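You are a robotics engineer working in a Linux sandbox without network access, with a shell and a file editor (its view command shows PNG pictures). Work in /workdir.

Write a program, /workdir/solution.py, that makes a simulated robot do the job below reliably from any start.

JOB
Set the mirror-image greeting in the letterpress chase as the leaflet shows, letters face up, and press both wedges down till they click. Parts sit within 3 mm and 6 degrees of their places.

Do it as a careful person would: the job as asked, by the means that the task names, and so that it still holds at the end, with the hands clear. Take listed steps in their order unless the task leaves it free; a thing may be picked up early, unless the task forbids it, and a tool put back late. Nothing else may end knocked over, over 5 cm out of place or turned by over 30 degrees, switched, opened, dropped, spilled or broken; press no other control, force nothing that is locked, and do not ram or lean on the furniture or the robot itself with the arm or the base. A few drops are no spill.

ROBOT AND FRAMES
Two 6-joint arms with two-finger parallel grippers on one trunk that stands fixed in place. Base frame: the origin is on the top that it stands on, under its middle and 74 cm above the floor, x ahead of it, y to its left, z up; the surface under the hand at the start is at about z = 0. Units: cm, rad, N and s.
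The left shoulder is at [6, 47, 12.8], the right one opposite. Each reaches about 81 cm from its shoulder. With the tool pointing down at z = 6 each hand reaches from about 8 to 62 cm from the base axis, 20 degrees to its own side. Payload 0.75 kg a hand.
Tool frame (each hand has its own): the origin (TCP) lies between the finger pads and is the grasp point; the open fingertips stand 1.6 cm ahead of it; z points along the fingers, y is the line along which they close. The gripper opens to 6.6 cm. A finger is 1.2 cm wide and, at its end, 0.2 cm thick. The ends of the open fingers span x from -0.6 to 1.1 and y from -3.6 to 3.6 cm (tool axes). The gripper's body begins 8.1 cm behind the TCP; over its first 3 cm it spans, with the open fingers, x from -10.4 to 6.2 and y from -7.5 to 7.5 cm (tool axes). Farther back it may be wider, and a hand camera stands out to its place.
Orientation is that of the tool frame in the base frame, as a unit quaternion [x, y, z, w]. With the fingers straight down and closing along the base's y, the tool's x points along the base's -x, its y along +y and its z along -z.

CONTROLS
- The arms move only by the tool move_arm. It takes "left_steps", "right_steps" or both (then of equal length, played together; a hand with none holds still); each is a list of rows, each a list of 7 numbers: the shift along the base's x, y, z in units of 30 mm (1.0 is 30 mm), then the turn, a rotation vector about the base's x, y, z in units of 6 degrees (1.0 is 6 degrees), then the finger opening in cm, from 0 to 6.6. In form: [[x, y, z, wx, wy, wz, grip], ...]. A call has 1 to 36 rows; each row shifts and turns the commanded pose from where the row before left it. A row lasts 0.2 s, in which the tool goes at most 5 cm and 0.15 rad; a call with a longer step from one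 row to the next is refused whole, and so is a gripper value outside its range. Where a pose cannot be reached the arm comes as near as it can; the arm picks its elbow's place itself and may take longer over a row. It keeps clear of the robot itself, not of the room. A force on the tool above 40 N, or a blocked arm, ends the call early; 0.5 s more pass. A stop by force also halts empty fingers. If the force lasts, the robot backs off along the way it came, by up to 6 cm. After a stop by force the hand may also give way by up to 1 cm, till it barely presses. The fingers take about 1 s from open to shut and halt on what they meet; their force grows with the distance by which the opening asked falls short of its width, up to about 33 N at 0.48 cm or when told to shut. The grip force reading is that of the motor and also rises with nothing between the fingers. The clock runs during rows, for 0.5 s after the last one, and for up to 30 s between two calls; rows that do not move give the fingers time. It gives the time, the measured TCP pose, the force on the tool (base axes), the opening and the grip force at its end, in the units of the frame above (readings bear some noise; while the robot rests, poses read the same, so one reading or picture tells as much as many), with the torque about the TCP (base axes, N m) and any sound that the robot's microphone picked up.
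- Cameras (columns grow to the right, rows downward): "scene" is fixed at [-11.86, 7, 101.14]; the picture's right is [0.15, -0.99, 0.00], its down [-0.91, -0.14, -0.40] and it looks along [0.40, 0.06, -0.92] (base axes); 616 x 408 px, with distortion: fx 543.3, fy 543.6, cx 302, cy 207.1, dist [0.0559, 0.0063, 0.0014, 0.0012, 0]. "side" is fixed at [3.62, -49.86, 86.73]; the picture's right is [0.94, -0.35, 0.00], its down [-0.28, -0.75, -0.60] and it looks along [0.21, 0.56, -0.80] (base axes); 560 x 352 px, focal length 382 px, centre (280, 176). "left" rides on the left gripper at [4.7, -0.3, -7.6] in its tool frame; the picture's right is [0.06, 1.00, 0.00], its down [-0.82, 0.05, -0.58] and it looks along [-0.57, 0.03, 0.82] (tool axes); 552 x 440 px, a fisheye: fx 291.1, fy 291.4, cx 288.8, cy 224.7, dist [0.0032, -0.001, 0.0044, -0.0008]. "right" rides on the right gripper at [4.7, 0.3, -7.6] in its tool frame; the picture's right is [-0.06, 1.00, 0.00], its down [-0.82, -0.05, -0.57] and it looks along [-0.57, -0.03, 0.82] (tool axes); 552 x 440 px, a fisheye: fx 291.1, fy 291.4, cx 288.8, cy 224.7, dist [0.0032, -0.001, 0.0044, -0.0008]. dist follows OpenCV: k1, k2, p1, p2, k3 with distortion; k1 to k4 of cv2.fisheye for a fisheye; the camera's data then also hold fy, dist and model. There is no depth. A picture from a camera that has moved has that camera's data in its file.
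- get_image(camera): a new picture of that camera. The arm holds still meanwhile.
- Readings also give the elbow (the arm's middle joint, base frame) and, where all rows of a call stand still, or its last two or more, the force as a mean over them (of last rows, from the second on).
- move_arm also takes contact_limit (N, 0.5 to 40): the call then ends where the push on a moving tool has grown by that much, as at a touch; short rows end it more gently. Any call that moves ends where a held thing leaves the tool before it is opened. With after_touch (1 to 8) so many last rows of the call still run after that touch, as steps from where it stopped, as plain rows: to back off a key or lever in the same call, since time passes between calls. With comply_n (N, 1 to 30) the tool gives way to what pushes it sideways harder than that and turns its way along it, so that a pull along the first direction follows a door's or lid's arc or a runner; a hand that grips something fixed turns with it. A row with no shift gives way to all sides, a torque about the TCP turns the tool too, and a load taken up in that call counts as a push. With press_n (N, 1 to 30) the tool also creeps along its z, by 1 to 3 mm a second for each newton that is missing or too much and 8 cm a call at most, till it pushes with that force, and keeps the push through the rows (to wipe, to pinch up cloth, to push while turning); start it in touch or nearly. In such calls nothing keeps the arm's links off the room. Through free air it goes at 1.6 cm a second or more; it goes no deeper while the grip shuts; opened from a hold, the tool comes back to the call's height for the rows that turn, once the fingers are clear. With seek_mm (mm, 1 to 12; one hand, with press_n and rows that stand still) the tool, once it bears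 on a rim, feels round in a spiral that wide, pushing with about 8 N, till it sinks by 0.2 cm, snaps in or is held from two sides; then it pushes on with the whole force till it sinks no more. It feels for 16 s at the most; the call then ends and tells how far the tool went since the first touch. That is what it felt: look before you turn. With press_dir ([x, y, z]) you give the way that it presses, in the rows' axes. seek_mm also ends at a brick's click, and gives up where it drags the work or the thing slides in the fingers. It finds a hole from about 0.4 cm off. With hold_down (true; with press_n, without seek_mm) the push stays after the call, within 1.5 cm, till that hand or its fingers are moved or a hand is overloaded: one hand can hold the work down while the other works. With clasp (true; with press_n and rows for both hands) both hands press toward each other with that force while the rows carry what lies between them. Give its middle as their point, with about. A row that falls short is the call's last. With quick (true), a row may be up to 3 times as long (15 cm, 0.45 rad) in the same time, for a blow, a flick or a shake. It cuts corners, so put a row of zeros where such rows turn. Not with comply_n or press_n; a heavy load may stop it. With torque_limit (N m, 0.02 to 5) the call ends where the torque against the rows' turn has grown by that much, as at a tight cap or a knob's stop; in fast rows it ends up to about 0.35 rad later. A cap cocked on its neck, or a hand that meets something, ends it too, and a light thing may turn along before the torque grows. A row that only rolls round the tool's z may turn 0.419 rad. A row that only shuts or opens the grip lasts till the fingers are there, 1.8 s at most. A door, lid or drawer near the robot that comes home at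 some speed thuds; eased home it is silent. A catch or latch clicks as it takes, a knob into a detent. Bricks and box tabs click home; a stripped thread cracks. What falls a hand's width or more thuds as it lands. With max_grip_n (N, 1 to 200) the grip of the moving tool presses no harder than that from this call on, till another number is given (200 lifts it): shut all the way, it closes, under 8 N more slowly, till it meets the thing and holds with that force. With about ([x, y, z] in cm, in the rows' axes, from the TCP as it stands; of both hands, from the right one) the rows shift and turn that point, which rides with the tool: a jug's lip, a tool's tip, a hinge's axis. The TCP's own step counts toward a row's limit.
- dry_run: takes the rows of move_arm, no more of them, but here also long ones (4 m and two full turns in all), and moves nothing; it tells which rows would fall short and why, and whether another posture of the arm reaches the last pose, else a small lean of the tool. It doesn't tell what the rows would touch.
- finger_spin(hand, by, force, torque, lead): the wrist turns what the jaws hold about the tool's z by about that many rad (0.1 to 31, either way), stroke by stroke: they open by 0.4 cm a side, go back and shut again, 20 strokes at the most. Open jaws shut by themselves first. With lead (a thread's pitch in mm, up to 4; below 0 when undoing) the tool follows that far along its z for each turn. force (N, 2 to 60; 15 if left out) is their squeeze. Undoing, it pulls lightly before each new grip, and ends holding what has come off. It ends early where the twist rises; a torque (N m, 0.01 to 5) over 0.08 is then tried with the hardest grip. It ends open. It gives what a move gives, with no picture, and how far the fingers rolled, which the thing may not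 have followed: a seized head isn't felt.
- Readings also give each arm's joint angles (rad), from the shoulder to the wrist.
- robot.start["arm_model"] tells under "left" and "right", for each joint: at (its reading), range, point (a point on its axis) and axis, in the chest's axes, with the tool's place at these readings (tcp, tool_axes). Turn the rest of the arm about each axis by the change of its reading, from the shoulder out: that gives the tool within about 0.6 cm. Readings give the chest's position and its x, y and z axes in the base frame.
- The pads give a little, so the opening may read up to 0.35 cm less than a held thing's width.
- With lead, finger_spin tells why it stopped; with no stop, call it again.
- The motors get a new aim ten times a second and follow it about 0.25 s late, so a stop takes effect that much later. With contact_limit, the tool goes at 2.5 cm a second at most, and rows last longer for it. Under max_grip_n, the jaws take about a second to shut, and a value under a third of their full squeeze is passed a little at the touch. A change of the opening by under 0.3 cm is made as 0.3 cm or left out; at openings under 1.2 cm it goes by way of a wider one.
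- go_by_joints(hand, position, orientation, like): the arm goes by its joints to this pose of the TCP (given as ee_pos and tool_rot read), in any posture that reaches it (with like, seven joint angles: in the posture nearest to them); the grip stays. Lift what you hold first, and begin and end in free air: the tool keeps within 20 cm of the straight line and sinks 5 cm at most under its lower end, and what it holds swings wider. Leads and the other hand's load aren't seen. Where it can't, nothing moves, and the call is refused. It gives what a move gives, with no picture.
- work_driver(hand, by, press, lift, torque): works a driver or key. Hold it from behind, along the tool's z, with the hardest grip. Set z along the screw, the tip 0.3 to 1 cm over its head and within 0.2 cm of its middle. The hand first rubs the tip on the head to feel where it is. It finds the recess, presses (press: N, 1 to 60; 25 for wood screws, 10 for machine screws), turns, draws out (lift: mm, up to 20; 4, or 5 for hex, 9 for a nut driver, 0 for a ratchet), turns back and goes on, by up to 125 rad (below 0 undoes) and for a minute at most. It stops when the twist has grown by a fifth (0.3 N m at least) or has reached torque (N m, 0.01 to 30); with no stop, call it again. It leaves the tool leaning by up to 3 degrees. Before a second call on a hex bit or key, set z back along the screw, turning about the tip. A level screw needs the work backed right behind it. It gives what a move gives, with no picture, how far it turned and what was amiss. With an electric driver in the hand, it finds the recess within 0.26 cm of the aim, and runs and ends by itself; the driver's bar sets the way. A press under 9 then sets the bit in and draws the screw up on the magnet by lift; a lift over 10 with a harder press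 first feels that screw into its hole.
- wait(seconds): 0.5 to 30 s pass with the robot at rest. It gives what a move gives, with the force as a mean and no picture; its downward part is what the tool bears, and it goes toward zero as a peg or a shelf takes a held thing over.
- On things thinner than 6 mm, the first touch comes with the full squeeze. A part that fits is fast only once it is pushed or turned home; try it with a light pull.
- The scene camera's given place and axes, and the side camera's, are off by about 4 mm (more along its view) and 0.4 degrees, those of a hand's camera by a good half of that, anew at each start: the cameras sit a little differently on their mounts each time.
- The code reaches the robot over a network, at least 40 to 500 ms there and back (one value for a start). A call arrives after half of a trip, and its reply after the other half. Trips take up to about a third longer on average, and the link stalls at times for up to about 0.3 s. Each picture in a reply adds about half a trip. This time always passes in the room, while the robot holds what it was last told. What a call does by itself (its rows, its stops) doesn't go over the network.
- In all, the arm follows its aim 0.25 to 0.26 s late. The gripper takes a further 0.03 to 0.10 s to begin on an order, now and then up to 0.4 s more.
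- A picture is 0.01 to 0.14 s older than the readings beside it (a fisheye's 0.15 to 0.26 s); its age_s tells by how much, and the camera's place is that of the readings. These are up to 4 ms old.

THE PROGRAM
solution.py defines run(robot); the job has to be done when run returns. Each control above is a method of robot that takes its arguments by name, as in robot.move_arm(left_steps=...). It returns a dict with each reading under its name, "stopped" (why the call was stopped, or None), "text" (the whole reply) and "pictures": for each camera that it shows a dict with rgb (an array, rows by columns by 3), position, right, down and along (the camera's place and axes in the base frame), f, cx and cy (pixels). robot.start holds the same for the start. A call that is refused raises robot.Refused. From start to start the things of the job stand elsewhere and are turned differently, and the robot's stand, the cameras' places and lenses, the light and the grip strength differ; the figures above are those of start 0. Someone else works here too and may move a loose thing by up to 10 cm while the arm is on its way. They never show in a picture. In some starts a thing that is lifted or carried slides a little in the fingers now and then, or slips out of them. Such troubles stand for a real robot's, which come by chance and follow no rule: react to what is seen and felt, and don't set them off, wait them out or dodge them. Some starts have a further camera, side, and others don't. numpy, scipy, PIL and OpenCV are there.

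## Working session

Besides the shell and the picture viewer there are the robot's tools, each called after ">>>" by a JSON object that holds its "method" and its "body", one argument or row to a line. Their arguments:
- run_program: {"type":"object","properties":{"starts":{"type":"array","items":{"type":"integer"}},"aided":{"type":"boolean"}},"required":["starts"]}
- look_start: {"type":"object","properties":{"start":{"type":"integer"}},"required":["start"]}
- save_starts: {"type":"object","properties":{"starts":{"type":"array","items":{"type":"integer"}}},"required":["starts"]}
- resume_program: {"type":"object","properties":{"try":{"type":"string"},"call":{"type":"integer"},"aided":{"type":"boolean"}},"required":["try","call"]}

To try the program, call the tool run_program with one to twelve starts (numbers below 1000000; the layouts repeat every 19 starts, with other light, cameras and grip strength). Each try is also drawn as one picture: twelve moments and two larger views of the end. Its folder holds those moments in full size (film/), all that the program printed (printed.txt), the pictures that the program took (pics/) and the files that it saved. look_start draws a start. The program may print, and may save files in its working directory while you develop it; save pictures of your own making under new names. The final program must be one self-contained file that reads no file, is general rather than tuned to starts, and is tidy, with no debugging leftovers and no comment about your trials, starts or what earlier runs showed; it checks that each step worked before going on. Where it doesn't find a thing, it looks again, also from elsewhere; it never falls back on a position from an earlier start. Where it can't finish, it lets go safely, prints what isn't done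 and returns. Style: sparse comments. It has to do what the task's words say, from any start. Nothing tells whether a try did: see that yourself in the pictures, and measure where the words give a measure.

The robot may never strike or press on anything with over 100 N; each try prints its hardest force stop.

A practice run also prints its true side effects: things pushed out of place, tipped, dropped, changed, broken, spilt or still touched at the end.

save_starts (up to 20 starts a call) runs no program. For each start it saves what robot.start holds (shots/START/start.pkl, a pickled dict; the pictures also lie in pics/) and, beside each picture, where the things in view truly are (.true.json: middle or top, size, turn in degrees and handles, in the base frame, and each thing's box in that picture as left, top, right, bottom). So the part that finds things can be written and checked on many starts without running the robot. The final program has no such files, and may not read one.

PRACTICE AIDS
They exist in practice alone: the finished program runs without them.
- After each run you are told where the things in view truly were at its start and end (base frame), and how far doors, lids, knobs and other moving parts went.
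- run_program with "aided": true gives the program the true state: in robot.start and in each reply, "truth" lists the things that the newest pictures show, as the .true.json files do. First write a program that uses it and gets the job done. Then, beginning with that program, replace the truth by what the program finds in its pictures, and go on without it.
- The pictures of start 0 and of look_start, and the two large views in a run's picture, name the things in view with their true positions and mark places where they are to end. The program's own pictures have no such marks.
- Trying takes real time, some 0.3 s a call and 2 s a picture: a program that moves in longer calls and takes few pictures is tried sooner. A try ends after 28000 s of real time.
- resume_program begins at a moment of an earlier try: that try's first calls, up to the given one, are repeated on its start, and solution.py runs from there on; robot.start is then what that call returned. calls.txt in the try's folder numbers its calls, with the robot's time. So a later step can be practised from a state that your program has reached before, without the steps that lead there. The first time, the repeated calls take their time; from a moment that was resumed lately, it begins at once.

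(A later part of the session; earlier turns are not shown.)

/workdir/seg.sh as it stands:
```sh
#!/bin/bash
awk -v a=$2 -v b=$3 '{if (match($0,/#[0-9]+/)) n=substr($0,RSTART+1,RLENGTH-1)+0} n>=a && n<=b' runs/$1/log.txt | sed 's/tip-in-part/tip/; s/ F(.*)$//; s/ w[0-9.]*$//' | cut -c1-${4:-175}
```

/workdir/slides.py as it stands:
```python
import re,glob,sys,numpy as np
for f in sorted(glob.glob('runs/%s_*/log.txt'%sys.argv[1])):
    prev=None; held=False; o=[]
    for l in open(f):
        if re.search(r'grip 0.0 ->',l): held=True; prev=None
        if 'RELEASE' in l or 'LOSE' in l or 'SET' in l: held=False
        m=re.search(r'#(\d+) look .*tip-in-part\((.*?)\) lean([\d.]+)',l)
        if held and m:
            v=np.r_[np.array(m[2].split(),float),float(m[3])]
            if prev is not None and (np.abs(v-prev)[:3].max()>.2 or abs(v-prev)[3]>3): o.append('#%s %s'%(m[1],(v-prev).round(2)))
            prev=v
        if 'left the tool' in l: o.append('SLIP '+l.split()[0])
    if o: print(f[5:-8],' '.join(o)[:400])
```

>>> {"method": "run_program", "body": {
  "starts": [101,102,103,104,105,106,107,108,109,110,111,112],
  "aided": true
}}

```text
start 101: the program ran to its end; ended at 837 s after 515 calls; force stops 0; side effects: none; picture: runs/013_start101/film.png
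truly, at the start (base frame, cm): letterpress chase middle [18.2, 11.0, 1.0], turned 178.0 degrees; type letter k block middle [20.2, 23.1, 1.2], turned -81.0 degrees; type letter n block middle [33.8, 10.2, 1.2], turned 103.0 degrees; type letter a block middle [35.3, 35.4, 1.2], turned 10.0 degrees; type letter h block middle [46.3, 9.5, 1.2], turned 136.0 degrees; type letter t block middle [33.3, 15.2, 1.2], turned 115.0 degrees; heart ornament middle [25.8, 35.5, 1.2], turned 54.0 degrees; type letter u block middle [17.7, -5.3, 1.2], turned -118.0 degrees; type letter o block middle [47.9, 22.5, 1.2], turned 22.0 degrees; type letter y block middle [48.2, 40.1, 1.2], turned 49.0 degrees; flower ornament middle [6.2, 23.3, 1.2], turned -88.0 degrees; long spacing bar middle [35.9, -11.9, 0.8], turned -87.0 degrees; long spacing bar middle [40.2, 1.5, 0.8], turned 84.0 degrees; short spacing bar middle [41.7, -13.4, 0.8], turned -65.0 degrees; long locking wedge middle [30.7, -20.4, 1.1], turned 75.0 degrees; short locking wedge middle [43.8, -29.7, 1.1], turned -82.0 degrees
truly, at the end (base frame, cm): letterpress chase middle [18.2, 11.0, 1.0], turned 178.0 degrees; type letter k block middle [24.9, 6.3, 2.0], turned 178.0 degrees; type letter n block middle [22.3, 6.4, 2.0], turned 178.0 degrees; type letter a block middle [19.8, 6.5, 2.0], turned 178.0 degrees; type letter h block middle [17.4, 6.6, 2.0], turned 178.0 degrees; type letter t block middle [15.0, 6.7, 2.0], turned 178.0 degrees; heart ornament middle [25.0, 11.0, 2.0], turned 178.0 degrees; type letter u block middle [22.6, 11.1, 2.0], turned 178.0 degrees; type letter o block middle [20.4, 11.2, 2.0], turned 178.0 degrees; type letter y block middle [18.2, 11.2, 2.0], turned 177.0 degrees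; flower ornament middle [15.7, 11.4, 2.0], turned -2.0 degrees; long spacing bar middle [20.4, 13.5, 1.6], turned -2.0 degrees; long spacing bar middle [20.2, 8.8, 1.6], turned -2.0 degrees; short spacing bar middle [13.3, 9.9, 1.6], turned -92.0 degrees; long locking wedge middle [20.4, 15.6, 1.9], turned 177.0 degrees; short locking wedge middle [11.2, 10.0, 1.9], turned 178.0 degrees
Done: the form is set and both wedges have clicked.
calls 515 sim 837 real 685 cpu 65

start 102: the program ran to its end; ended at 752 s after 557 calls; force stops 0; side effects: none; picture: runs/013_start102/film.png
truly, at the start (base frame, cm): letterpress chase middle [31.7, 7.1, 1.0], turned 180.0 degrees; type letter k block middle [27.6, 31.2, 1.2], turned 124.0 degrees; type letter n block middle [12.6, 27.2, 1.2], turned 117.0 degrees; type letter a block middle [44.2, 20.1, 1.2], turned -112.0 degrees; type letter h block middle [14.4, 2.6, 1.2], turned 93.0 degrees; type letter t block middle [29.4, 42.5, 1.2], turned 58.0 degrees; heart ornament middle [23.9, 41.8, 1.2], turned 52.0 degrees; type letter u block middle [16.6, 9.2, 1.2], turned -117.0 degrees; type letter o block middle [33.3, 31.8, 1.2], turned 60.0 degrees; type letter y block middle [37.4, 23.1, 1.2], turned -112.0 degrees; flower ornament middle [7.6, 4.4, 1.2], turned -58.0 degrees; long spacing bar middle [12.3, -15.4, 0.8], turned -79.0 degrees; long spacing bar middle [35.2, -20.6, 0.8], turned 32.0 degrees; short spacing bar middle [40.2, -7.9, 0.8], turned 114.0 degrees; long locking wedge middle [29.0, -13.4, 1.1], turned -172.0 degrees; short locking wedge middle [23.6, -23.3, 1.1], turned -170.0 degrees
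truly, at the end (base frame, cm): letterpress chase middle [31.7, 7.1, 1.0], turned 180.0 degrees; type letter k block middle [38.5, 2.7, 2.0], turned 180.0 degrees; type letter n block middle [35.9, 2.7, 2.0], turned 180.0 degrees; type letter a block middle [33.5, 2.7, 2.0], turned 180.0 degrees; type letter h block middle [31.0, 2.7, 2.0], turned 180.0 degrees; type letter t block middle [28.7, 2.7, 2.0], turned 180.0 degrees; heart ornament middle [38.5, 7.3, 2.0], turned 180.0 degrees; type letter u block middle [36.0, 7.3, 2.0], turned 180.0 degrees; type letter o block middle [33.9, 7.3, 2.0], turned 0.0 degrees; type letter y block middle [31.7, 7.3, 2.0], turned 180.0 degrees; flower ornament middle [29.1, 7.3, 2.0], turned 0.0 degrees; long spacing bar middle [33.7, 5.0, 1.6], turned 0.0 degrees; long spacing bar middle [33.8, 9.6, 1.6], turned 180.0 degrees; short spacing bar middle [26.8, 5.8, 1.6], turned -90.0 degrees; long locking wedge middle [33.7, 11.7, 1.9], turned 0.0 degrees; short locking wedge middle [24.7, 5.9, 1.9], turned 1.0 degrees
Done: the form is set and both wedges have clicked.
calls 557 sim 752 real 646 cpu 67

start 103: the program ran to its end; ended at 637 s after 482 calls; force stops 0; side effects: none; picture: runs/013_start103/film.png
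truly, at the start (base frame, cm): letterpress chase middle [19.1, 2.9, 1.0], turned -176.0 degrees; type letter k block middle [45.8, 35.0, 1.2], turned -45.0 degrees; type letter n block middle [28.9, 21.7, 1.2], turned -33.0 degrees; type letter a block middle [23.2, 22.9, 1.2], turned -57.0 degrees; type letter h block middle [38.8, 31.4, 1.2], turned -116.0 degrees; type letter t block middle [30.6, 15.3, 1.2], turned -58.0 degrees; heart ornament middle [42.6, -0.1, 1.2], turned -38.0 degrees; type letter u block middle [28.1, 27.7, 1.2], turned 86.0 degrees; type letter o block middle [30.4, -16.3, 1.2], turned 41.0 degrees; type letter y block middle [43.4, 6.6, 1.2], turned 112.0 degrees; flower ornament middle [24.2, 34.7, 1.2], turned -9.0 degrees; long spacing bar middle [35.7, -23.4, 0.8], turned 87.0 degrees; long spacing bar middle [35.6, -8.9, 0.8], turned -177.0 degrees; short spacing bar middle [46.9, -13.9, 0.8], turned -92.0 degrees; long locking wedge middle [18.4, -26.7, 1.1], turned -109.0 degrees; short locking wedge middle [40.0, -24.6, 1.1], turned 13.0 degrees
truly, at the end (base frame, cm): letterpress chase middle [19.1, 2.7, 1.0], turned -176.0 degrees; type letter k block middle [26.2, -1.2, 2.0], turned -176.0 degrees; type letter n block middle [23.7, -1.4, 2.0], turned -176.0 degrees; type letter a block middle [21.2, -1.6, 2.0], turned -176.0 degrees; type letter h block middle [18.8, -1.8, 2.0], turned -176.0 degrees; type letter t block middle [16.4, -1.9, 2.0], turned -176.0 degrees; heart ornament middle [25.9, 3.4, 2.0], turned -176.0 degrees; type letter u block middle [23.4, 3.2, 2.0], turned -176.0 degrees; type letter o block middle [21.2, 3.1, 2.0], turned 4.0 degrees; type letter y block middle [19.1, 2.9, 2.0], turned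 -176.0 degrees; flower ornament middle [16.5, 2.7, 2.0], turned 4.0 degrees; long spacing bar middle [21.0, 5.3, 1.6], turned -176.0 degrees; long spacing bar middle [21.3, 0.8, 1.6], turned -176.0 degrees; short spacing bar middle [14.3, 1.1, 1.6], turned -85.0 degrees; long locking wedge middle [20.7, 7.5, 1.9], turned 4.0 degrees; short locking wedge middle [12.2, 0.9, 1.9], turned 6.0 degrees
Done: the form is set and both wedges have clicked.
calls 482 sim 637 real 765 cpu 59

start 104: the program ran to its end; ended at 148 s after 113 calls; force stops 0; side effects: none; picture: runs/013_start104/film.png
truly, at the start (base frame, cm): letterpress chase middle [22.1, 4.9, 1.0], turned -71.0 degrees; type letter k block middle [43.8, 29.6, 1.2], turned 90.0 degrees; type letter n block middle [42.8, 46.0, 1.2], turned -94.0 degrees; type letter a block middle [19.9, 41.2, 1.2], turned -156.0 degrees; type letter h block middle [27.5, 37.5, 1.2], turned -85.0 degrees; type letter t block middle [35.5, -12.5, 1.2], turned -29.0 degrees; heart ornament middle [46.8, 37.5, 1.2], turned 16.0 degrees; type letter u block middle [35.5, 14.9, 1.2], turned -149.0 degrees; type letter o block middle [35.9, 37.2, 1.2], turned -147.0 degrees; type letter y block middle [41.0, 13.6, 1.2], turned -43.0 degrees; flower ornament middle [20.7, 32.5, 1.2], turned -154.0 degrees; long spacing bar middle [13.6, -14.4, 0.8], turned 170.0 degrees; long spacing bar middle [36.4, -0.5, 0.8], turned -91.0 degrees; short spacing bar middle [43.7, -15.5, 0.8], turned 109.0 degrees; long locking wedge middle [44.2, 6.4, 1.1], turned 54.0 degrees; short locking wedge middle [24.7, -15.1, 1.1], turned 72.0 degrees
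truly, at the end (base frame, cm): letterpress chase middle [22.1, 4.9, 1.0], turned -71.0 degrees; type letter k block middle [24.1, 12.8, 2.0], turned -71.0 degrees; type letter n block middle [24.9, 10.2, 2.0], turned -71.0 degrees; type letter a block middle [19.9, 41.2, 1.2], turned -156.0 degrees; type letter h block middle [27.5, 37.5, 1.2], turned -85.0 degrees; type letter t block middle [35.5, -12.5, 1.2], turned -29.0 degrees; heart ornament middle [46.8, 37.5, 1.2], turned 16.0 degrees; type letter u block middle [35.5, 14.9, 1.2], turned -149.0 degrees; type letter o block middle [35.9, 37.2, 1.2], turned -147.0 degrees; type letter y block middle [41.0, 13.6, 1.2], turned -43.0 degrees; flower ornament middle [20.7, 32.5, 1.2], turned -154.0 degrees; long spacing bar middle [13.6, -14.4, 0.8], turned 170.0 degrees; long spacing bar middle [36.4, -0.5, 0.8], turned -91.0 degrees; short spacing bar middle [43.7, -15.5, 0.8], turned 109.0 degrees; long locking wedge middle [44.2, 6.4, 1.1], turned 54.0 degrees; short locking wedge middle [24.7, -15.1, 1.1], turned 72.0 degrees
Stopped: cannot reach the A
Not done: the A is not in its place; the H is not in its place; the T is not in its place; the first long bar is not in its place; the heart is not in its place; the U is not in its place; the O is not in its place; the Y is not in its place; the flower is not in its place; the second long bar is not in its place; the short bar is not in its place; the long wedge is not in its place; the short wedge is not in its place; the long wedge has not clicked; the short wedge has not clicked
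calls 113 sim 148 real 131 cpu 16

start 105: the program ran to its end; ended at 748 s after 512 calls; force stops 0; side effects: none; picture: runs/013_start105/film.png
truly, at the start (base frame, cm): letterpress chase middle [37.8, 4.4, 1.0], turned -121.0 degrees; type letter k block middle [23.7, 27.9, 1.2], turned 172.0 degrees; type letter n block middle [26.4, 35.2, 1.2], turned -103.0 degrees; type letter a block middle [31.3, 21.2, 1.2], turned -36.0 degrees; type letter h block middle [42.2, 31.6, 1.2], turned -70.0 degrees; type letter t block middle [12.2, 8.3, 1.2], turned -41.0 degrees; heart ornament middle [34.6, 34.3, 1.2], turned 53.0 degrees; type letter u block middle [46.8, 20.5, 1.2], turned 73.0 degrees; type letter o block middle [41.7, 38.4, 1.2], turned 36.0 degrees; type letter y block middle [37.8, 23.1, 1.2], turned 116.0 degrees; flower ornament middle [19.6, 3.0, 1.2], turned -14.0 degrees; long spacing bar middle [25.1, -25.3, 0.8], turned 7.0 degrees; long spacing bar middle [46.5, -15.9, 0.8], turned -87.0 degrees; short spacing bar middle [19.4, -8.6, 0.8], turned -122.0 degrees; long locking wedge middle [35.0, -14.4, 1.1], turned 27.0 degrees; short locking wedge middle [17.4, -18.0, 1.1], turned 97.0 degrees
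truly, at the end (base frame, cm): letterpress chase middle [37.8, 4.4, 1.0], turned -121.0 degrees; type letter k block middle [45.1, 7.9, 2.0], turned -121.0 degrees; type letter n block middle [43.8, 5.7, 2.0], turned -121.0 degrees; type letter a block middle [42.5, 3.7, 2.0], turned -121.0 degrees; type letter h block middle [41.2, 1.5, 2.0], turned -121.0 degrees; type letter t block middle [40.0, -0.5, 2.0], turned -121.0 degrees; heart ornament middle [41.2, 10.3, 2.0], turned -121.0 degrees; type letter u block middle [39.9, 8.2, 2.0], turned -121.0 degrees; type letter o block middle [38.8, 6.4, 2.0], turned 59.0 degrees; type letter y block middle [37.6, 4.5, 2.0], turned -121.0 degrees; flower ornament middle [36.3, 2.3, 2.0], turned 59.0 degrees; long spacing bar middle [36.7, 7.5, 1.6], turned 59.0 degrees; long spacing bar middle [40.7, 5.1, 1.6], turned -121.0 degrees; short spacing bar middle [36.4, -0.4, 1.6], turned -31.0 degrees; long locking wedge middle [34.9, 8.6, 1.9], turned 58.0 degrees; short locking wedge middle [35.2, -2.2, 1.9], turned -121.0 degrees
Done: the form is set and both wedges have clicked.
calls 512 sim 748 real 645 cpu 62

start 106: the program ran to its end; ended at 886 s after 573 calls; force stops 0; side effects: none; picture: runs/013_start106/film.png
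truly, at the start (base frame, cm): letterpress chase middle [40.1, -3.4, 1.0], turned -97.0 degrees; type letter k block middle [19.3, 29.1, 1.2], turned -170.0 degrees; type letter n block middle [32.5, 15.3, 1.2], turned -1.0 degrees; type letter a block middle [32.2, 24.7, 1.2], turned -167.0 degrees; type letter h block middle [50.2, 34.2, 1.2], turned -40.0 degrees; type letter t block middle [46.5, 28.8, 1.2], turned 73.0 degrees; heart ornament middle [20.7, 7.8, 1.2], turned -174.0 degrees; type letter u block middle [38.9, 25.5, 1.2], turned -36.0 degrees; type letter o block middle [19.7, 14.6, 1.2], turned 120.0 degrees; type letter y block middle [27.5, 15.6, 1.2], turned -15.0 degrees; flower ornament middle [39.6, 37.3, 1.2], turned 155.0 degrees; long spacing bar middle [21.0, -1.8, 0.8], turned 130.0 degrees; long spacing bar middle [23.8, -26.3, 0.8], turned -27.0 degrees; short spacing bar middle [33.8, -25.5, 0.8], turned -74.0 degrees; long locking wedge middle [24.0, -15.8, 1.1], turned 18.0 degrees; short locking wedge middle [53.7, -30.3, 1.1], turned 13.0 degrees
truly, at the end (base frame, cm): letterpress chase middle [40.2, -3.4, 1.0], turned -97.0 degrees; type letter k block middle [45.4, 2.9, 2.0], turned -97.0 degrees; type letter n block middle [45.0, 0.3, 2.0], turned -97.0 degrees; type letter a block middle [44.7, -2.1, 2.0], turned -97.0 degrees; type letter h block middle [44.4, -4.6, 2.0], turned -97.0 degrees; type letter t block middle [44.1, -6.9, 2.0], turned -97.0 degrees; heart ornament middle [40.8, 3.5, 2.0], turned -97.0 degrees; type letter u block middle [40.5, 1.0, 2.0], turned -97.0 degrees; type letter o block middle [40.2, -1.2, 2.0], turned 83.0 degrees; type letter y block middle [39.9, -3.3, 2.0], turned -97.0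 degrees; flower ornament middle [39.6, -5.8, 2.0], turned 83.0 degrees; long spacing bar middle [42.5, -1.5, 1.6], turned -97.0 degrees; long spacing bar middle [37.9, -1.0, 1.6], turned 83.0 degrees; short spacing bar middle [40.8, -8.3, 1.6], turned -7.0 degrees; long locking wedge middle [35.8, -0.8, 1.9], turned -97.0 degrees; short locking wedge middle [40.5, -10.4, 1.9], turned -97.0 degrees
Done: the form is set and both wedges have clicked.
calls 573 sim 886 real 784 cpu 80

start 107: the program ran to its end; ended at 753 s after 498 calls; force stops 0; side effects: none; picture: runs/013_start107/film.png
truly, at the start (base frame, cm): letterpress chase middle [32.4, 0.7, 1.0], turned -84.0 degrees; type letter k block middle [28.9, 31.0, 1.2], turned -9.0 degrees; type letter n block middle [18.3, 11.8, 1.2], turned 95.0 degrees; type letter a block middle [34.7, 16.2, 1.2], turned -80.0 degrees; type letter h block middle [14.7, 35.2, 1.2], turned 156.0 degrees; type letter t block middle [16.2, -0.9, 1.2], turned -176.0 degrees; heart ornament middle [35.8, 26.9, 1.2], turned -63.0 degrees; type letter u block middle [26.9, 19.5, 1.2], turned 135.0 degrees; type letter o block middle [16.9, 6.8, 1.2], turned -25.0 degrees; type letter y block middle [48.0, 6.9, 1.2], turned -141.0 degrees; flower ornament middle [16.0, -6.5, 1.2], turned -36.0 degrees; long spacing bar middle [47.4, -5.3, 0.8], turned 101.0 degrees; long spacing bar middle [33.2, -17.4, 0.8], turned -41.0 degrees; short spacing bar middle [35.4, -28.6, 0.8], turned 13.0 degrees; long locking wedge middle [22.3, -15.2, 1.1], turned 84.0 degrees; short locking wedge middle [45.7, -20.9, 1.1], turned 6.0 degrees
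truly, at the end (base frame, cm): letterpress chase middle [32.4, 0.7, 1.0], turned -84.0 degrees; type letter k block middle [36.1, 7.9, 2.0], turned -84.0 degrees; type letter n block middle [36.3, 5.3, 2.0], turned -84.0 degrees; type letter a block middle [36.6, 2.9, 2.0], turned -84.0 degrees; type letter h block middle [36.8, 0.5, 2.0], turned -84.0 degrees; type letter t block middle [37.0, -1.8, 2.0], turned -84.0 degrees; heart ornament middle [31.5, 7.5, 2.0], turned -84.0 degrees; type letter u block middle [31.7, 5.0, 2.0], turned -84.0 degrees; type letter o block middle [32.0, 2.8, 2.0], turned -84.0 degrees; type letter y block middle [32.2, 0.7, 2.0], turned -84.0 degrees; flower ornament middle [32.4, -1.8, 2.0], turned -84.0 degrees; long spacing bar middle [34.3, 3.0, 1.6], turned 96.0 degrees; long spacing bar middle [29.7, 2.5, 1.6], turned -84.0 degrees; short spacing bar middle [34.1, -4.0, 1.6], turned 6.0 degrees; long locking wedge middle [27.5, 2.3, 1.9], turned 95.0 degrees; short locking wedge middle [34.3, -6.1, 1.9], turned -85.0 degrees
Done: the form is set and both wedges have clicked.
calls 498 sim 753 real 687 cpu 67

start 108: the program ran to its end; ended at 658 s after 491 calls; force stops 0; side effects: none; picture: runs/013_start108/film.png
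truly, at the start (base frame, cm): letterpress chase middle [31.9, 0.0, 1.0], turned -90.0 degrees; type letter k block middle [16.7, 1.3, 1.2], turned 134.0 degrees; type letter n block middle [29.3, 19.7, 1.2], turned -32.0 degrees; type letter a block middle [29.3, 29.2, 1.2], turned 150.0 degrees; type letter h block middle [48.2, -3.3, 1.2], turned 39.0 degrees; type letter t block middle [10.8, 24.5, 1.2], turned 60.0 degrees; heart ornament middle [54.4, 24.0, 1.2], turned -75.0 degrees; type letter u block middle [47.7, 5.7, 1.2], turned 0.0 degrees; type letter o block middle [48.4, 25.0, 1.2], turned 167.0 degrees; type letter y block middle [19.2, 16.0, 1.2], turned -177.0 degrees; flower ornament middle [43.3, 17.9, 1.2], turned -38.0 degrees; long spacing bar middle [9.6, -11.1, 0.8], turned 112.0 degrees; long spacing bar middle [43.4, -23.1, 0.8], turned 127.0 degrees; short spacing bar middle [42.9, 5.0, 0.8], turned -94.0 degrees; long locking wedge middle [47.4, -9.8, 1.1], turned -54.0 degrees; short locking wedge middle [35.8, -23.1, 1.1], turned 175.0 degrees
truly, at the end (base frame, cm): letterpress chase middle [31.9, 0.0, 1.0], turned -90.0 degrees; type letter k block middle [36.3, 6.8, 2.0], turned -90.0 degrees; type letter n block middle [36.3, 4.2, 2.0], turned -90.0 degrees; type letter a block middle [36.3, 1.8, 2.0], turned -90.0 degrees; type letter h block middle [36.3, -0.7, 2.0], turned 90.0 degrees; type letter t block middle [36.3, -3.0, 2.0], turned -90.0 degrees; heart ornament middle [31.7, 6.8, 2.0], turned -90.0 degrees; type letter u block middle [31.7, 4.4, 2.0], turned -90.0 degrees; type letter o block middle [31.7, 2.2, 2.0], turned 90.0 degrees; type letter y block middle [31.7, -0.1, 2.0], turned -90.0 degrees; flower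 ornament middle [31.7, -2.6, 2.0], turned -90.0 degrees; long spacing bar middle [29.4, 2.1, 1.6], turned 90.0 degrees; long spacing bar middle [34.0, 2.1, 1.6], turned -90.0 degrees; short spacing bar middle [33.2, -4.9, 1.6], turned 0.0 degrees; long locking wedge middle [27.2, 2.0, 1.9], turned 90.0 degrees; short locking wedge middle [33.1, -7.0, 1.9], turned 90.0 degrees
Done: the form is set and both wedges have clicked.
calls 491 sim 658 real 603 cpu 65

start 109: the program ran to its end; ended at 756 s after 487 calls; force stops 0; side effects: none; picture: runs/013_start109/film.png
truly, at the start (base frame, cm): letterpress chase middle [30.2, 0.4, 1.0], turned -89.0 degrees; type letter k block middle [22.9, 26.6, 1.2], turned -103.0 degrees; type letter n block middle [10.0, 2.0, 1.2], turned -102.0 degrees; type letter a block middle [29.0, 37.7, 1.2], turned -55.0 degrees; type letter h block middle [32.1, 14.0, 1.2], turned -33.0 degrees; type letter t block middle [32.2, 22.6, 1.2], turned -96.0 degrees; heart ornament middle [28.7, 30.0, 1.2], turned 97.0 degrees; type letter u block middle [48.7, 24.2, 1.2], turned 131.0 degrees; type letter o block middle [43.0, -3.7, 1.2], turned 174.0 degrees; type letter y block middle [48.1, 12.7, 1.2], turned 42.0 degrees; flower ornament middle [41.4, 16.5, 1.2], turned 110.0 degrees; long spacing bar middle [29.9, -24.2, 0.8], turned -57.0 degrees; long spacing bar middle [43.9, -22.4, 0.8], turned 69.0 degrees; short spacing bar middle [45.0, -13.3, 0.8], turned -175.0 degrees; long locking wedge middle [11.9, -15.4, 1.1], turned -157.0 degrees; short locking wedge middle [46.4, 2.1, 1.1], turned 155.0 degrees
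truly, at the end (base frame, cm): letterpress chase middle [30.2, 0.4, 1.0], turned -89.0 degrees; type letter k block middle [34.5, 7.3, 2.0], turned -89.0 degrees; type letter n block middle [34.5, 4.7, 2.0], turned -89.0 degrees; type letter a block middle [34.6, 2.3, 2.0], turned -89.0 degrees; type letter h block middle [34.6, -0.2, 2.0], turned 91.0 degrees; type letter t block middle [34.7, -2.5, 2.0], turned -89.0 degrees; heart ornament middle [29.9, 7.2, 2.0], turned -89.0 degrees; type letter u block middle [29.9, 4.7, 2.0], turned -89.0 degrees; type letter o block middle [30.0, 2.6, 2.0], turned -89.0 degrees; type letter y block middle [30.0, 0.4, 2.0], turned -89.0 degrees; flower ornament middle [30.1, -2.2, 2.0], turned 91.0 degrees; long spacing bar middle [27.7, 2.4, 1.6], turned -89.0 degrees; long spacing bar middle [32.3, 2.5, 1.6], turned 91.0 degrees; short spacing bar middle [31.6, -4.4, 1.6], turned 1.0 degrees; long locking wedge middle [25.5, 2.3, 1.9], turned -88.0 degrees; short locking wedge middle [31.6, -6.5, 1.9], turned -89.0 degrees
Done: the form is set and both wedges have clicked.
calls 487 sim 756 real 637 cpu 59

start 110: the program ran to its end; ended at 680 s after 485 calls; force stops 0; side effects: none; picture: runs/013_start110/film.png
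truly, at the start (base frame, cm): letterpress chase middle [33.8, 1.7, 1.0], turned -98.0 degrees; type letter k block middle [38.3, 25.1, 1.2], turned -137.0 degrees; type letter n block middle [34.1, 42.4, 1.2], turned 124.0 degrees; type letter a block middle [47.7, 8.1, 1.2], turned -154.0 degrees; type letter h block middle [50.9, 32.2, 1.2], turned 142.0 degrees; type letter t block middle [45.7, -8.5, 1.2], turned 84.0 degrees; heart ornament middle [42.4, 31.2, 1.2], turned 123.0 degrees; type letter u block middle [37.9, 19.9, 1.2], turned -117.0 degrees; type letter o block middle [17.0, 33.1, 1.2], turned 1.0 degrees; type letter y block middle [22.0, 24.7, 1.2], turned -27.0 degrees; flower ornament middle [23.4, 16.0, 1.2], turned 64.0 degrees; long spacing bar middle [43.8, -19.5, 0.8], turned -71.0 degrees; long spacing bar middle [15.5, -27.2, 0.8], turned -156.0 degrees; short spacing bar middle [18.3, -0.8, 0.8], turned -24.0 degrees; long locking wedge middle [46.0, -1.5, 1.1], turned 78.0 degrees; short locking wedge middle [26.8, -19.0, 1.1], turned -153.0 degrees
truly, at the end (base frame, cm): letterpress chase middle [33.8, 1.7, 1.0], turned -98.0 degrees; type letter k block middle [39.1, 7.9, 2.0], turned -98.0 degrees; type letter n block middle [38.7, 5.3, 2.0], turned -98.0 degrees; type letter a block middle [38.4, 2.9, 2.0], turned -98.0 degrees; type letter h block middle [38.0, 0.4, 2.0], turned 82.0 degrees; type letter t block middle [37.7, -1.9, 2.0], turned -98.0 degrees; heart ornament middle [34.5, 8.5, 2.0], turned -98.0 degrees; type letter u block middle [34.2, 6.1, 2.0], turned -98.0 degrees; type letter o block middle [33.9, 3.9, 2.0], turned 82.0 degrees; type letter y block middle [33.5, 1.7, 2.0], turned -98.0 degrees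; flower ornament middle [33.2, -0.8, 2.0], turned -98.0 degrees; long spacing bar middle [36.1, 3.5, 1.6], turned 82.0 degrees; long spacing bar middle [31.6, 4.1, 1.6], turned 82.0 degrees; short spacing bar middle [34.3, -3.3, 1.6], turned 172.0 degrees; long locking wedge middle [29.4, 4.4, 1.9], turned 83.0 degrees; short locking wedge middle [34.0, -5.4, 1.9], turned 82.0 degrees
Done: the form is set and both wedges have clicked.
calls 485 sim 680 real 608 cpu 63

start 111: the program ran to its end; ended at 721 s after 479 calls; force stops 0; side effects: none; picture: runs/013_start111/film.png
truly, at the start (base frame, cm): letterpress chase middle [30.5, 4.0, 1.0], turned -164.0 degrees; type letter k block middle [20.6, 25.4, 1.2], turned 52.0 degrees; type letter n block middle [16.3, 30.3, 1.2], turned 94.0 degrees; type letter a block middle [34.7, 23.2, 1.2], turned -87.0 degrees; type letter h block middle [42.5, 25.6, 1.2], turned 20.0 degrees; type letter t block middle [26.5, 38.4, 1.2], turned -27.0 degrees; heart ornament middle [22.2, 17.5, 1.2], turned 68.0 degrees; type letter u block middle [39.2, 41.8, 1.2], turned -150.0 degrees; type letter o block middle [36.1, 34.7, 1.2], turned -93.0 degrees; type letter y block middle [35.4, 18.6, 1.2], turned 79.0 degrees; flower ornament middle [46.4, 18.3, 1.2], turned 54.0 degrees; long spacing bar middle [44.4, -1.6, 0.8], turned 90.0 degrees; long spacing bar middle [22.9, -28.3, 0.8], turned 158.0 degrees; short spacing bar middle [37.7, -22.2, 0.8], turned -13.0 degrees; long locking wedge middle [25.4, -12.1, 1.1], turned -90.0 degrees; short locking wedge middle [47.8, -22.4, 1.1], turned 173.0 degrees
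truly, at the end (base frame, cm): letterpress chase middle [30.5, 4.0, 1.0], turned -164.0 degrees; type letter k block middle [38.2, 1.6, 2.0], turned -164.0 degrees; type letter n block middle [35.7, 0.9, 2.0], turned -164.0 degrees; type letter a block middle [33.4, 0.3, 2.0], turned -164.0 degrees; type letter h block middle [30.9, -0.4, 2.0], turned 16.0 degrees; type letter t block middle [28.7, -1.0, 2.0], turned -164.0 degrees; heart ornament middle [37.0, 6.0, 2.0], turned -164.0 degrees; type letter u block middle [34.6, 5.4, 2.0], turned -164.0 degrees; type letter o block middle [32.5, 4.8, 2.0], turned 16.0 degrees; type letter y block middle [30.4, 4.2, 2.0], turned -164.0 degrees; flower ornament middle [27.9, 3.5, 2.0], turned -164.0 degrees; long spacing bar middle [33.0, 2.5, 1.6], turned 16.0 degrees; long spacing bar middle [31.8, 7.0, 1.6], turned -164.0 degrees; short spacing bar middle [26.2, 1.5, 1.6], turned 106.0 degrees; long locking wedge middle [31.2, 9.0, 1.9], turned 15.0 degrees; short locking wedge middle [24.1, 1.0, 1.9], turned -165.0 degrees
Done: the form is set and both wedges have clicked.
calls 479 sim 721 real 623 cpu 64

start 112: the program ran to its end; ended at 642 s after 471 calls; force stops 0; side effects: none; picture: runs/013_start112/film.png
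truly, at the start (base frame, cm): letterpress chase middle [31.9, 5.0, 1.0], turned -90.0 degrees; type letter k block middle [31.1, 25.0, 1.2], turned 13.0 degrees; type letter n block middle [31.1, 41.7, 1.2], turned 42.0 degrees; type letter a block middle [44.6, 18.8, 1.2], turned -130.0 degrees; type letter h block middle [25.3, 23.4, 1.2], turned 20.0 degrees; type letter t block middle [12.2, 3.0, 1.2], turned -139.0 degrees; heart ornament middle [37.7, 34.2, 1.2], turned 133.0 degrees; type letter u block middle [42.5, 5.0, 1.2], turned 148.0 degrees; type letter o block middle [48.8, 32.7, 1.2], turned -12.0 degrees; type letter y block middle [20.7, 36.8, 1.2], turned 91.0 degrees; flower ornament middle [21.9, 29.8, 1.2], turned -152.0 degrees; long spacing bar middle [16.6, -24.3, 0.8], turned 4.0 degrees; long spacing bar middle [37.7, -15.9, 0.8], turned -61.0 degrees; short spacing bar middle [53.6, -23.5, 0.8], turned -111.0 degrees; long locking wedge middle [21.6, -11.6, 1.1], turned -41.0 degrees; short locking wedge middle [19.9, 1.4, 1.1], turned -54.0 degrees
truly, at the end (base frame, cm): letterpress chase middle [31.9, 5.0, 1.0], turned -90.0 degrees; type letter k block middle [36.3, 11.8, 2.0], turned -90.0 degrees; type letter n block middle [36.3, 9.2, 2.0], turned -90.0 degrees; type letter a block middle [36.3, 6.8, 2.0], turned -90.0 degrees; type letter h block middle [36.3, 4.3, 2.0], turned -90.0 degrees; type letter t block middle [36.3, 2.0, 2.0], turned -90.0 degrees; heart ornament middle [31.7, 11.8, 2.0], turned -90.0 degrees; type letter u block middle [31.7, 9.4, 2.0], turned -90.0 degrees; type letter o block middle [31.7, 7.2, 2.0], turned -90.0 degrees; type letter y block middle [31.7, 5.0, 2.0], turned -90.0 degrees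; flower ornament middle [31.7, 2.4, 2.0], turned -90.0 degrees; long spacing bar middle [29.3, 7.1, 1.6], turned -90.0 degrees; long spacing bar middle [34.0, 7.1, 1.6], turned 90.0 degrees; short spacing bar middle [33.2, 0.2, 1.6], turned -180.0 degrees; long locking wedge middle [27.2, 7.0, 1.9], turned -89.0 degrees; short locking wedge middle [33.1, -2.0, 1.9], turned -91.0 degrees
Done: the form is set and both wedges have clicked.
calls 471 sim 642 real 566 cpu 56
```

```bash
cd /workdir && python sumlog.py 013 | cut -c1-480 | sed 's/BAD.*//' ; python slides.py 013; cat > worst.sh <<'E'
for d in runs/$1_*; do grep END $d/log.txt | grep true | sed 's/.*END \([A-Za-z0-9]*\) .*true(\(.*\)) y\(.*\) t.*/\1 \2 \3/' | awk -v d=${d#runs/*_} '{r=sqrt($2*$2+$3*$3); if(r>m){m=r;n=$1}; a=($5<0?-$5:$5); if(a>y)y=a} END{printf "%s:%s %.2f/%d  ",d,n,m,y}'; done; echo
E
bash worst.sh 013; ./seg.sh 013_start104 78 113 300 | grep -v "^  plans" | head -24
```

```text
013_start101 OVERVIEW@2 | K@40 pl i | N@64 pl i | A@85 pl i | H@106 pl PUT_DOWN@117 pl i | T@147 pl i | b1@168 pl i | he@191 sh pl i | U@223 pl i | O@245 pl i | Y@266 pl i | fl@288 pl i | b2@310 pr PUT_DOWN@322 pl i | b3@353 sh pr i | w1@391 sh sh pr PUT_DOWN@429 pl i | w2@460 pr i sh | PRESS SNAP | PRESS SNAP ?
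013_start102 OVERVIEW@2 | K@33 pl i | N@56 pl PUT_DOWN@66 pl i | A@95 pl PUT_DOWN@106 pl i | H@135 pl i | T@156 pl i | b1@177 pl i | he@198 sh pl i | U@234 pl i | O@256 pl i | Y@278 pl i | fl@299 pl [307 left hand out of reach, approached as far as the arm can: row 3 (row 3: the arm would meet] [309 left hand out of reach, approached as far as the arm can: row 1 (row 1: the arm would meet] [dry] [dry] pr PUT_DOWN@327 pl i | b2@358 pr PUT_DOWN@369 pl i | b3@401 sh pr i | w1@43
013_start103 OVERVIEW@2 OVERVIEW@29 | K@45 pl i | N@69 pl i | A@91 pl i | H@112 pl i | T@135 pl i | b1@158 pr i | he@180 sh pl i | U@215 pl i | O@236 pr i | Y@260 pl i | fl@283 pl i | b2@304 pr i | b3@326 sh pr PUT_DOWN@350 pr i | w1@379 sh pr i | w2@413 sh pr i sh | PRESS SNAP | PRESS SNAP ?
013_start104 OVERVIEW@2 | K@34 pl i | N@56 pl i | A@77 pl [83 left hand out of reach, approached as far as the arm can: row 4 (row 4: the arm would meet] [dry] [dry] [dry] [dry] [dry] [dry] [dry] [dry] [dry] [dry] [dry] [dry] [dry] [dry] [dry] [dry] [dry] [dry] [dry] 
013_start105 OVERVIEW@2 | K@31 pl i | N@54 pl i | A@79 sh pl i | H@112 pl i | T@136 pr i | b1@162 pr i | he@191 sh pl i | U@225 pl PUT_DOWN@236 pl i | O@266 pl i | Y@289 pl i | fl@312 pl i | b2@334 pr i | b3@358 sh pl i | w1@393 sh pr i | w2@431 pr i sh | PRESS SNAP | PRESS CONFIRM@485 ? | PRESS CONFIRM@496 ? | PRESS SNAP ?
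013_start106 OVERVIEW@2 OVERVIEW@39 | K@51 pl i | N@74 pl i u91 | A@95 [dry] pl i | H@119 pl PUT_DOWN@131 pr i | T@162 pl PUT_DOWN@175 pr i | b1@205 pr i | he@230 sh pl i | U@264 pl i | O@287 [dry] pl i u307 | Y@311 [dry] pl i | fl@335 [dry] pl i u355 | b2@359 sh sh sh sh sh sh pr i | b3@451 sh u463 CONFIRM@463 ? pr i | w1@488 sh pr i | w2@520 pr i sh | PRESS SNAP | PRESS SNAP ?
013_start107 OVERVIEW@2 | K@31 pl i | N@53 pl i | A@75 pl i | H@98 pl i | T@120 pl i | b1@142 pl PUT_DOWN@152 pl i | he@181 sh pl i | U@215 pl i | O@237 pl i | Y@259 pl PUT_DOWN@271 pl i | fl@300 pl i | b2@322 pr i | b3@345 sh sh pr PUT_DOWN@379 pr i | w1@410 sh pr i | w2@445 pr i sh | PRESS SNAP | PRESS SNAP ?
013_start108 OVERVIEW@2 | K@39 pl i | N@62 pl i | A@83 pl i | H@104 pr i | T@126 pl i | b1@150 pr i | he@175 sh pl i | U@211 [dry] pl i | O@234 pl i | Y@257 pl i | fl@279 pl i | b2@303 sh sh sh sh pr i | b3@369 sh [dry] pl i | w1@408 sh pr i | w2@443 pr i sh | PRESS SNAP | PRESS SNAP ?
013_start109 OVERVIEW@2 OVERVIEW@30 | K@36 pl i | N@59 pl i | A@82 pl i | H@104 pl i | T@127 pl i | b1@150 pr i | he@174 sh pl i | U@209 pl i | O@233 sh pr i | Y@268 sh pl i | fl@302 pl i | b2@324 pr i | b3@349 sh pr i | w1@381 sh pr i | w2@414 pl PUT_DOWN@425 pr i sh | PRESS SNAP | PRESS SNAP ?
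013_start110 OVERVIEW@2 | K@30 pl i | N@52 pl i | A@74 pl i | H@100 sh pl i | T@138 pr PUT_DOWN@149 pr i | b1@179 pr i | he@203 sh pl i | U@239 pl i | O@260 pl i | Y@281 pl i | fl@306 pl i | b2@329 pr i | b3@352 sh pr i | w1@386 sh pr i | w2@436 pr i sh | PRESS SNAP | PRESS SNAP ?
013_start111 OVERVIEW@2 OVERVIEW@34 | K@41 pl i | N@61 pl i | A@89 pl i | H@114 pl i | T@136 pl i | b1@157 pr i | he@183 sh pl i | U@218 pl i CONFIRM@240 ? | O@242 pl u248 CONFIRM@248 ? u251 ? pl i | Y@274 pl i | fl@295 pl i | b2@316 pr i | b3@339 sh pr i | w1@375 sh sh pl i | w2@423 pr i sh | PRESS SNAP | PRESS SNAP ?
013_start112 OVERVIEW@2 | K@37 pl i | N@59 pl i | A@80 pl i | H@103 pl i | T@124 pl i | b1@146 pr i | he@170 sh pl i | U@206 pl i | O@228 pl i | Y@250 sh pl i | fl@283 pl i | b2@306 sh sh pr i | b3@350 sh pr i | w1@387 sh pr i | w2@421 pr i sh | PRESS SNAP | PRESS SNAP ?
013_start101 #97 [ 0.01  0.    0.2  -0.6 ]
013_start107 #229 [-0.05 -0.02  0.21 -0.2 ]
013_start108 #230 [ 0.14 -0.02 -0.01  8.1 ]
start101:fl 0.12/1  start102:b1 0.11/1  start103:w2 0.14/2  start104:he 37.69/90  start105:w2 0.11/1  start106:fl 0.14/0  start107:b3 0.13/1  start108:Y 0.11/0  start109:w1 0.09/1  start110:b3 0.15/1  start111:H 0.18/1  start112:b2 0.11/1  
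#79 t125 PICK left A (-0.0 0.0 3.0)lean16 yaw-0
  #80 go l (30.0 14.3 6.2) miss(-0.01 0.11 0.08) (0.1 -0.5 0.3)
  #81 go l (19.5 41.5 6.2) miss(0.21 0.30 0.47) (-0.4 -1.2 0.2)
  #82 look l A:67/0.94 fi:74/0.43 tip(-0.27 0.20 6.63) lean15.2
   #83 move_arm says: left hand out of reach, approached as far as the arm can: row 4 (row 4: the arm would meet the robot's body; short by 0.4 cm and 0.0 rad)
  #84 go l (19.5 41.5 3.1) miss(-0.16 -0.20 0.25) (0.0 0.4 -0.0)
#85 t134 SET A
   #86 dry_run says: left hand would fall short: row 1, 2, 3, 4, 5, 6 (row 1: the arm would meet the robot's body; short by 1.0 cm and 0.541 rad; no clear posture reaches the last pose from here)
   #87 dry_run says: left hand would fall short: row 1, 2, 3, 4, 5, 6 (row 1: the arm would meet the robot's body; short by 7.0 cm and 0.559 rad; another posture of the arm reaches the last pose)
   #88 dry_run says: left hand would fall short: row 1, 2, 3, 4, 5, 6 (row 1: the arm would meet the robot's body; short by 1.0 cm and 1.571 rad; no clear posture reaches the last pose from here)
   #89 dry_run says: left hand would fall short: row 1, 2, 3, 4, 5, 6 (row 1: the arm would meet the robot's body; short by 6.4 cm and 0.175 rad; another posture of the arm reaches the last pose)
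   #90 dry_run says: left hand would fall short: row 1, 2, 3, 4, 5, 6 (row 1: the arm would meet the robot's body; short by 1.0 cm and 1.065 rad; another posture of the arm reaches the last pose)
   #91 dry_run says: left hand would fall short: row 1, 2, 3, 4, 5, 6 (row 1: the arm would meet the robot's body; short by 6.0 cm and 1.1 rad; another posture of the arm reaches the last pose)
   #92 dry_run says: left hand would fall short: row 1, 2, 3, 4, 5, 6 (row 1: the arm would meet the robot's body; short by 1.0 cm and 0.576 rad; another posture of the arm reaches the last pose)
   #93 dry_run says: left hand would fall short: row 1, 2, 3, 4, 5, 6 (row 1: the arm would meet the robot's body; short by 5.8 cm and 1.1 rad; another posture of the arm reaches the last pose)
   #94 dry_run says: left hand would fall short: row 1, 2, 3, 4, 5, 6 (row 1: the arm would meet the robot's body; short by 1.0 cm and 1.571 rad; another posture of the arm reaches the last pose)
   #96 dry_run says: left hand would fall short: row 6 (row 6: the arm would meet the robot's body; short by 0.4 cm and 0.0 rad; no clear posture reaches the last pose from here; it does with the tool turned by [0.227, 0.105, -0.07] rad about the base axes)
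   #98 dry_run says: left hand would fall short: row 1, 2, 3, 4, 5, 6 (row 1: the arm would meet the robot's body; short by 1.0 cm and 0.541 rad; no clear posture reaches the last pose from here)
   #100 dry_run says: left hand would fall short: row 1, 2, 3, 4, 5, 6 (row 1: the arm would meet the robot's body; short by 1.0 cm and 1.571 rad; no clear posture reaches the last pose from here)
   #101 dry_run says: left hand would fall short: row 1, 2, 3, 4, 5, 6 (row 1: the arm would meet the robot's body; short by 6.2 cm and 0.175 rad; another posture of the arm reaches the last pose)
   #102 dry_run says: left hand would fall short: row 1, 2, 3, 4, 5, 6 (row 1: the arm would meet the robot's body; short by 1.0 cm and 1.065 rad; another posture of the arm reaches the last pose)
   #103 dry_run says: left hand would fall short: row 1, 2, 3, 4, 5, 6 (row 1: the arm would meet the robot's body; short by 5.8 cm and 1.1 rad; another posture of the arm reaches the last pose)
   #104 dry_run says: left hand would fall short: row 1, 2, 3, 4, 5, 6 (row 1: the arm would meet the robot's body; short by 1.0 cm and 0.576 rad; another posture of the arm reaches the last pose)
   #105 dry_run says: left hand would fall short: row 1, 2, 3, 4, 5, 6 (row 1: the arm would meet the robot's body; short by 5.1 cm and 1.082 rad; another posture of the arm reaches the last pose)
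```

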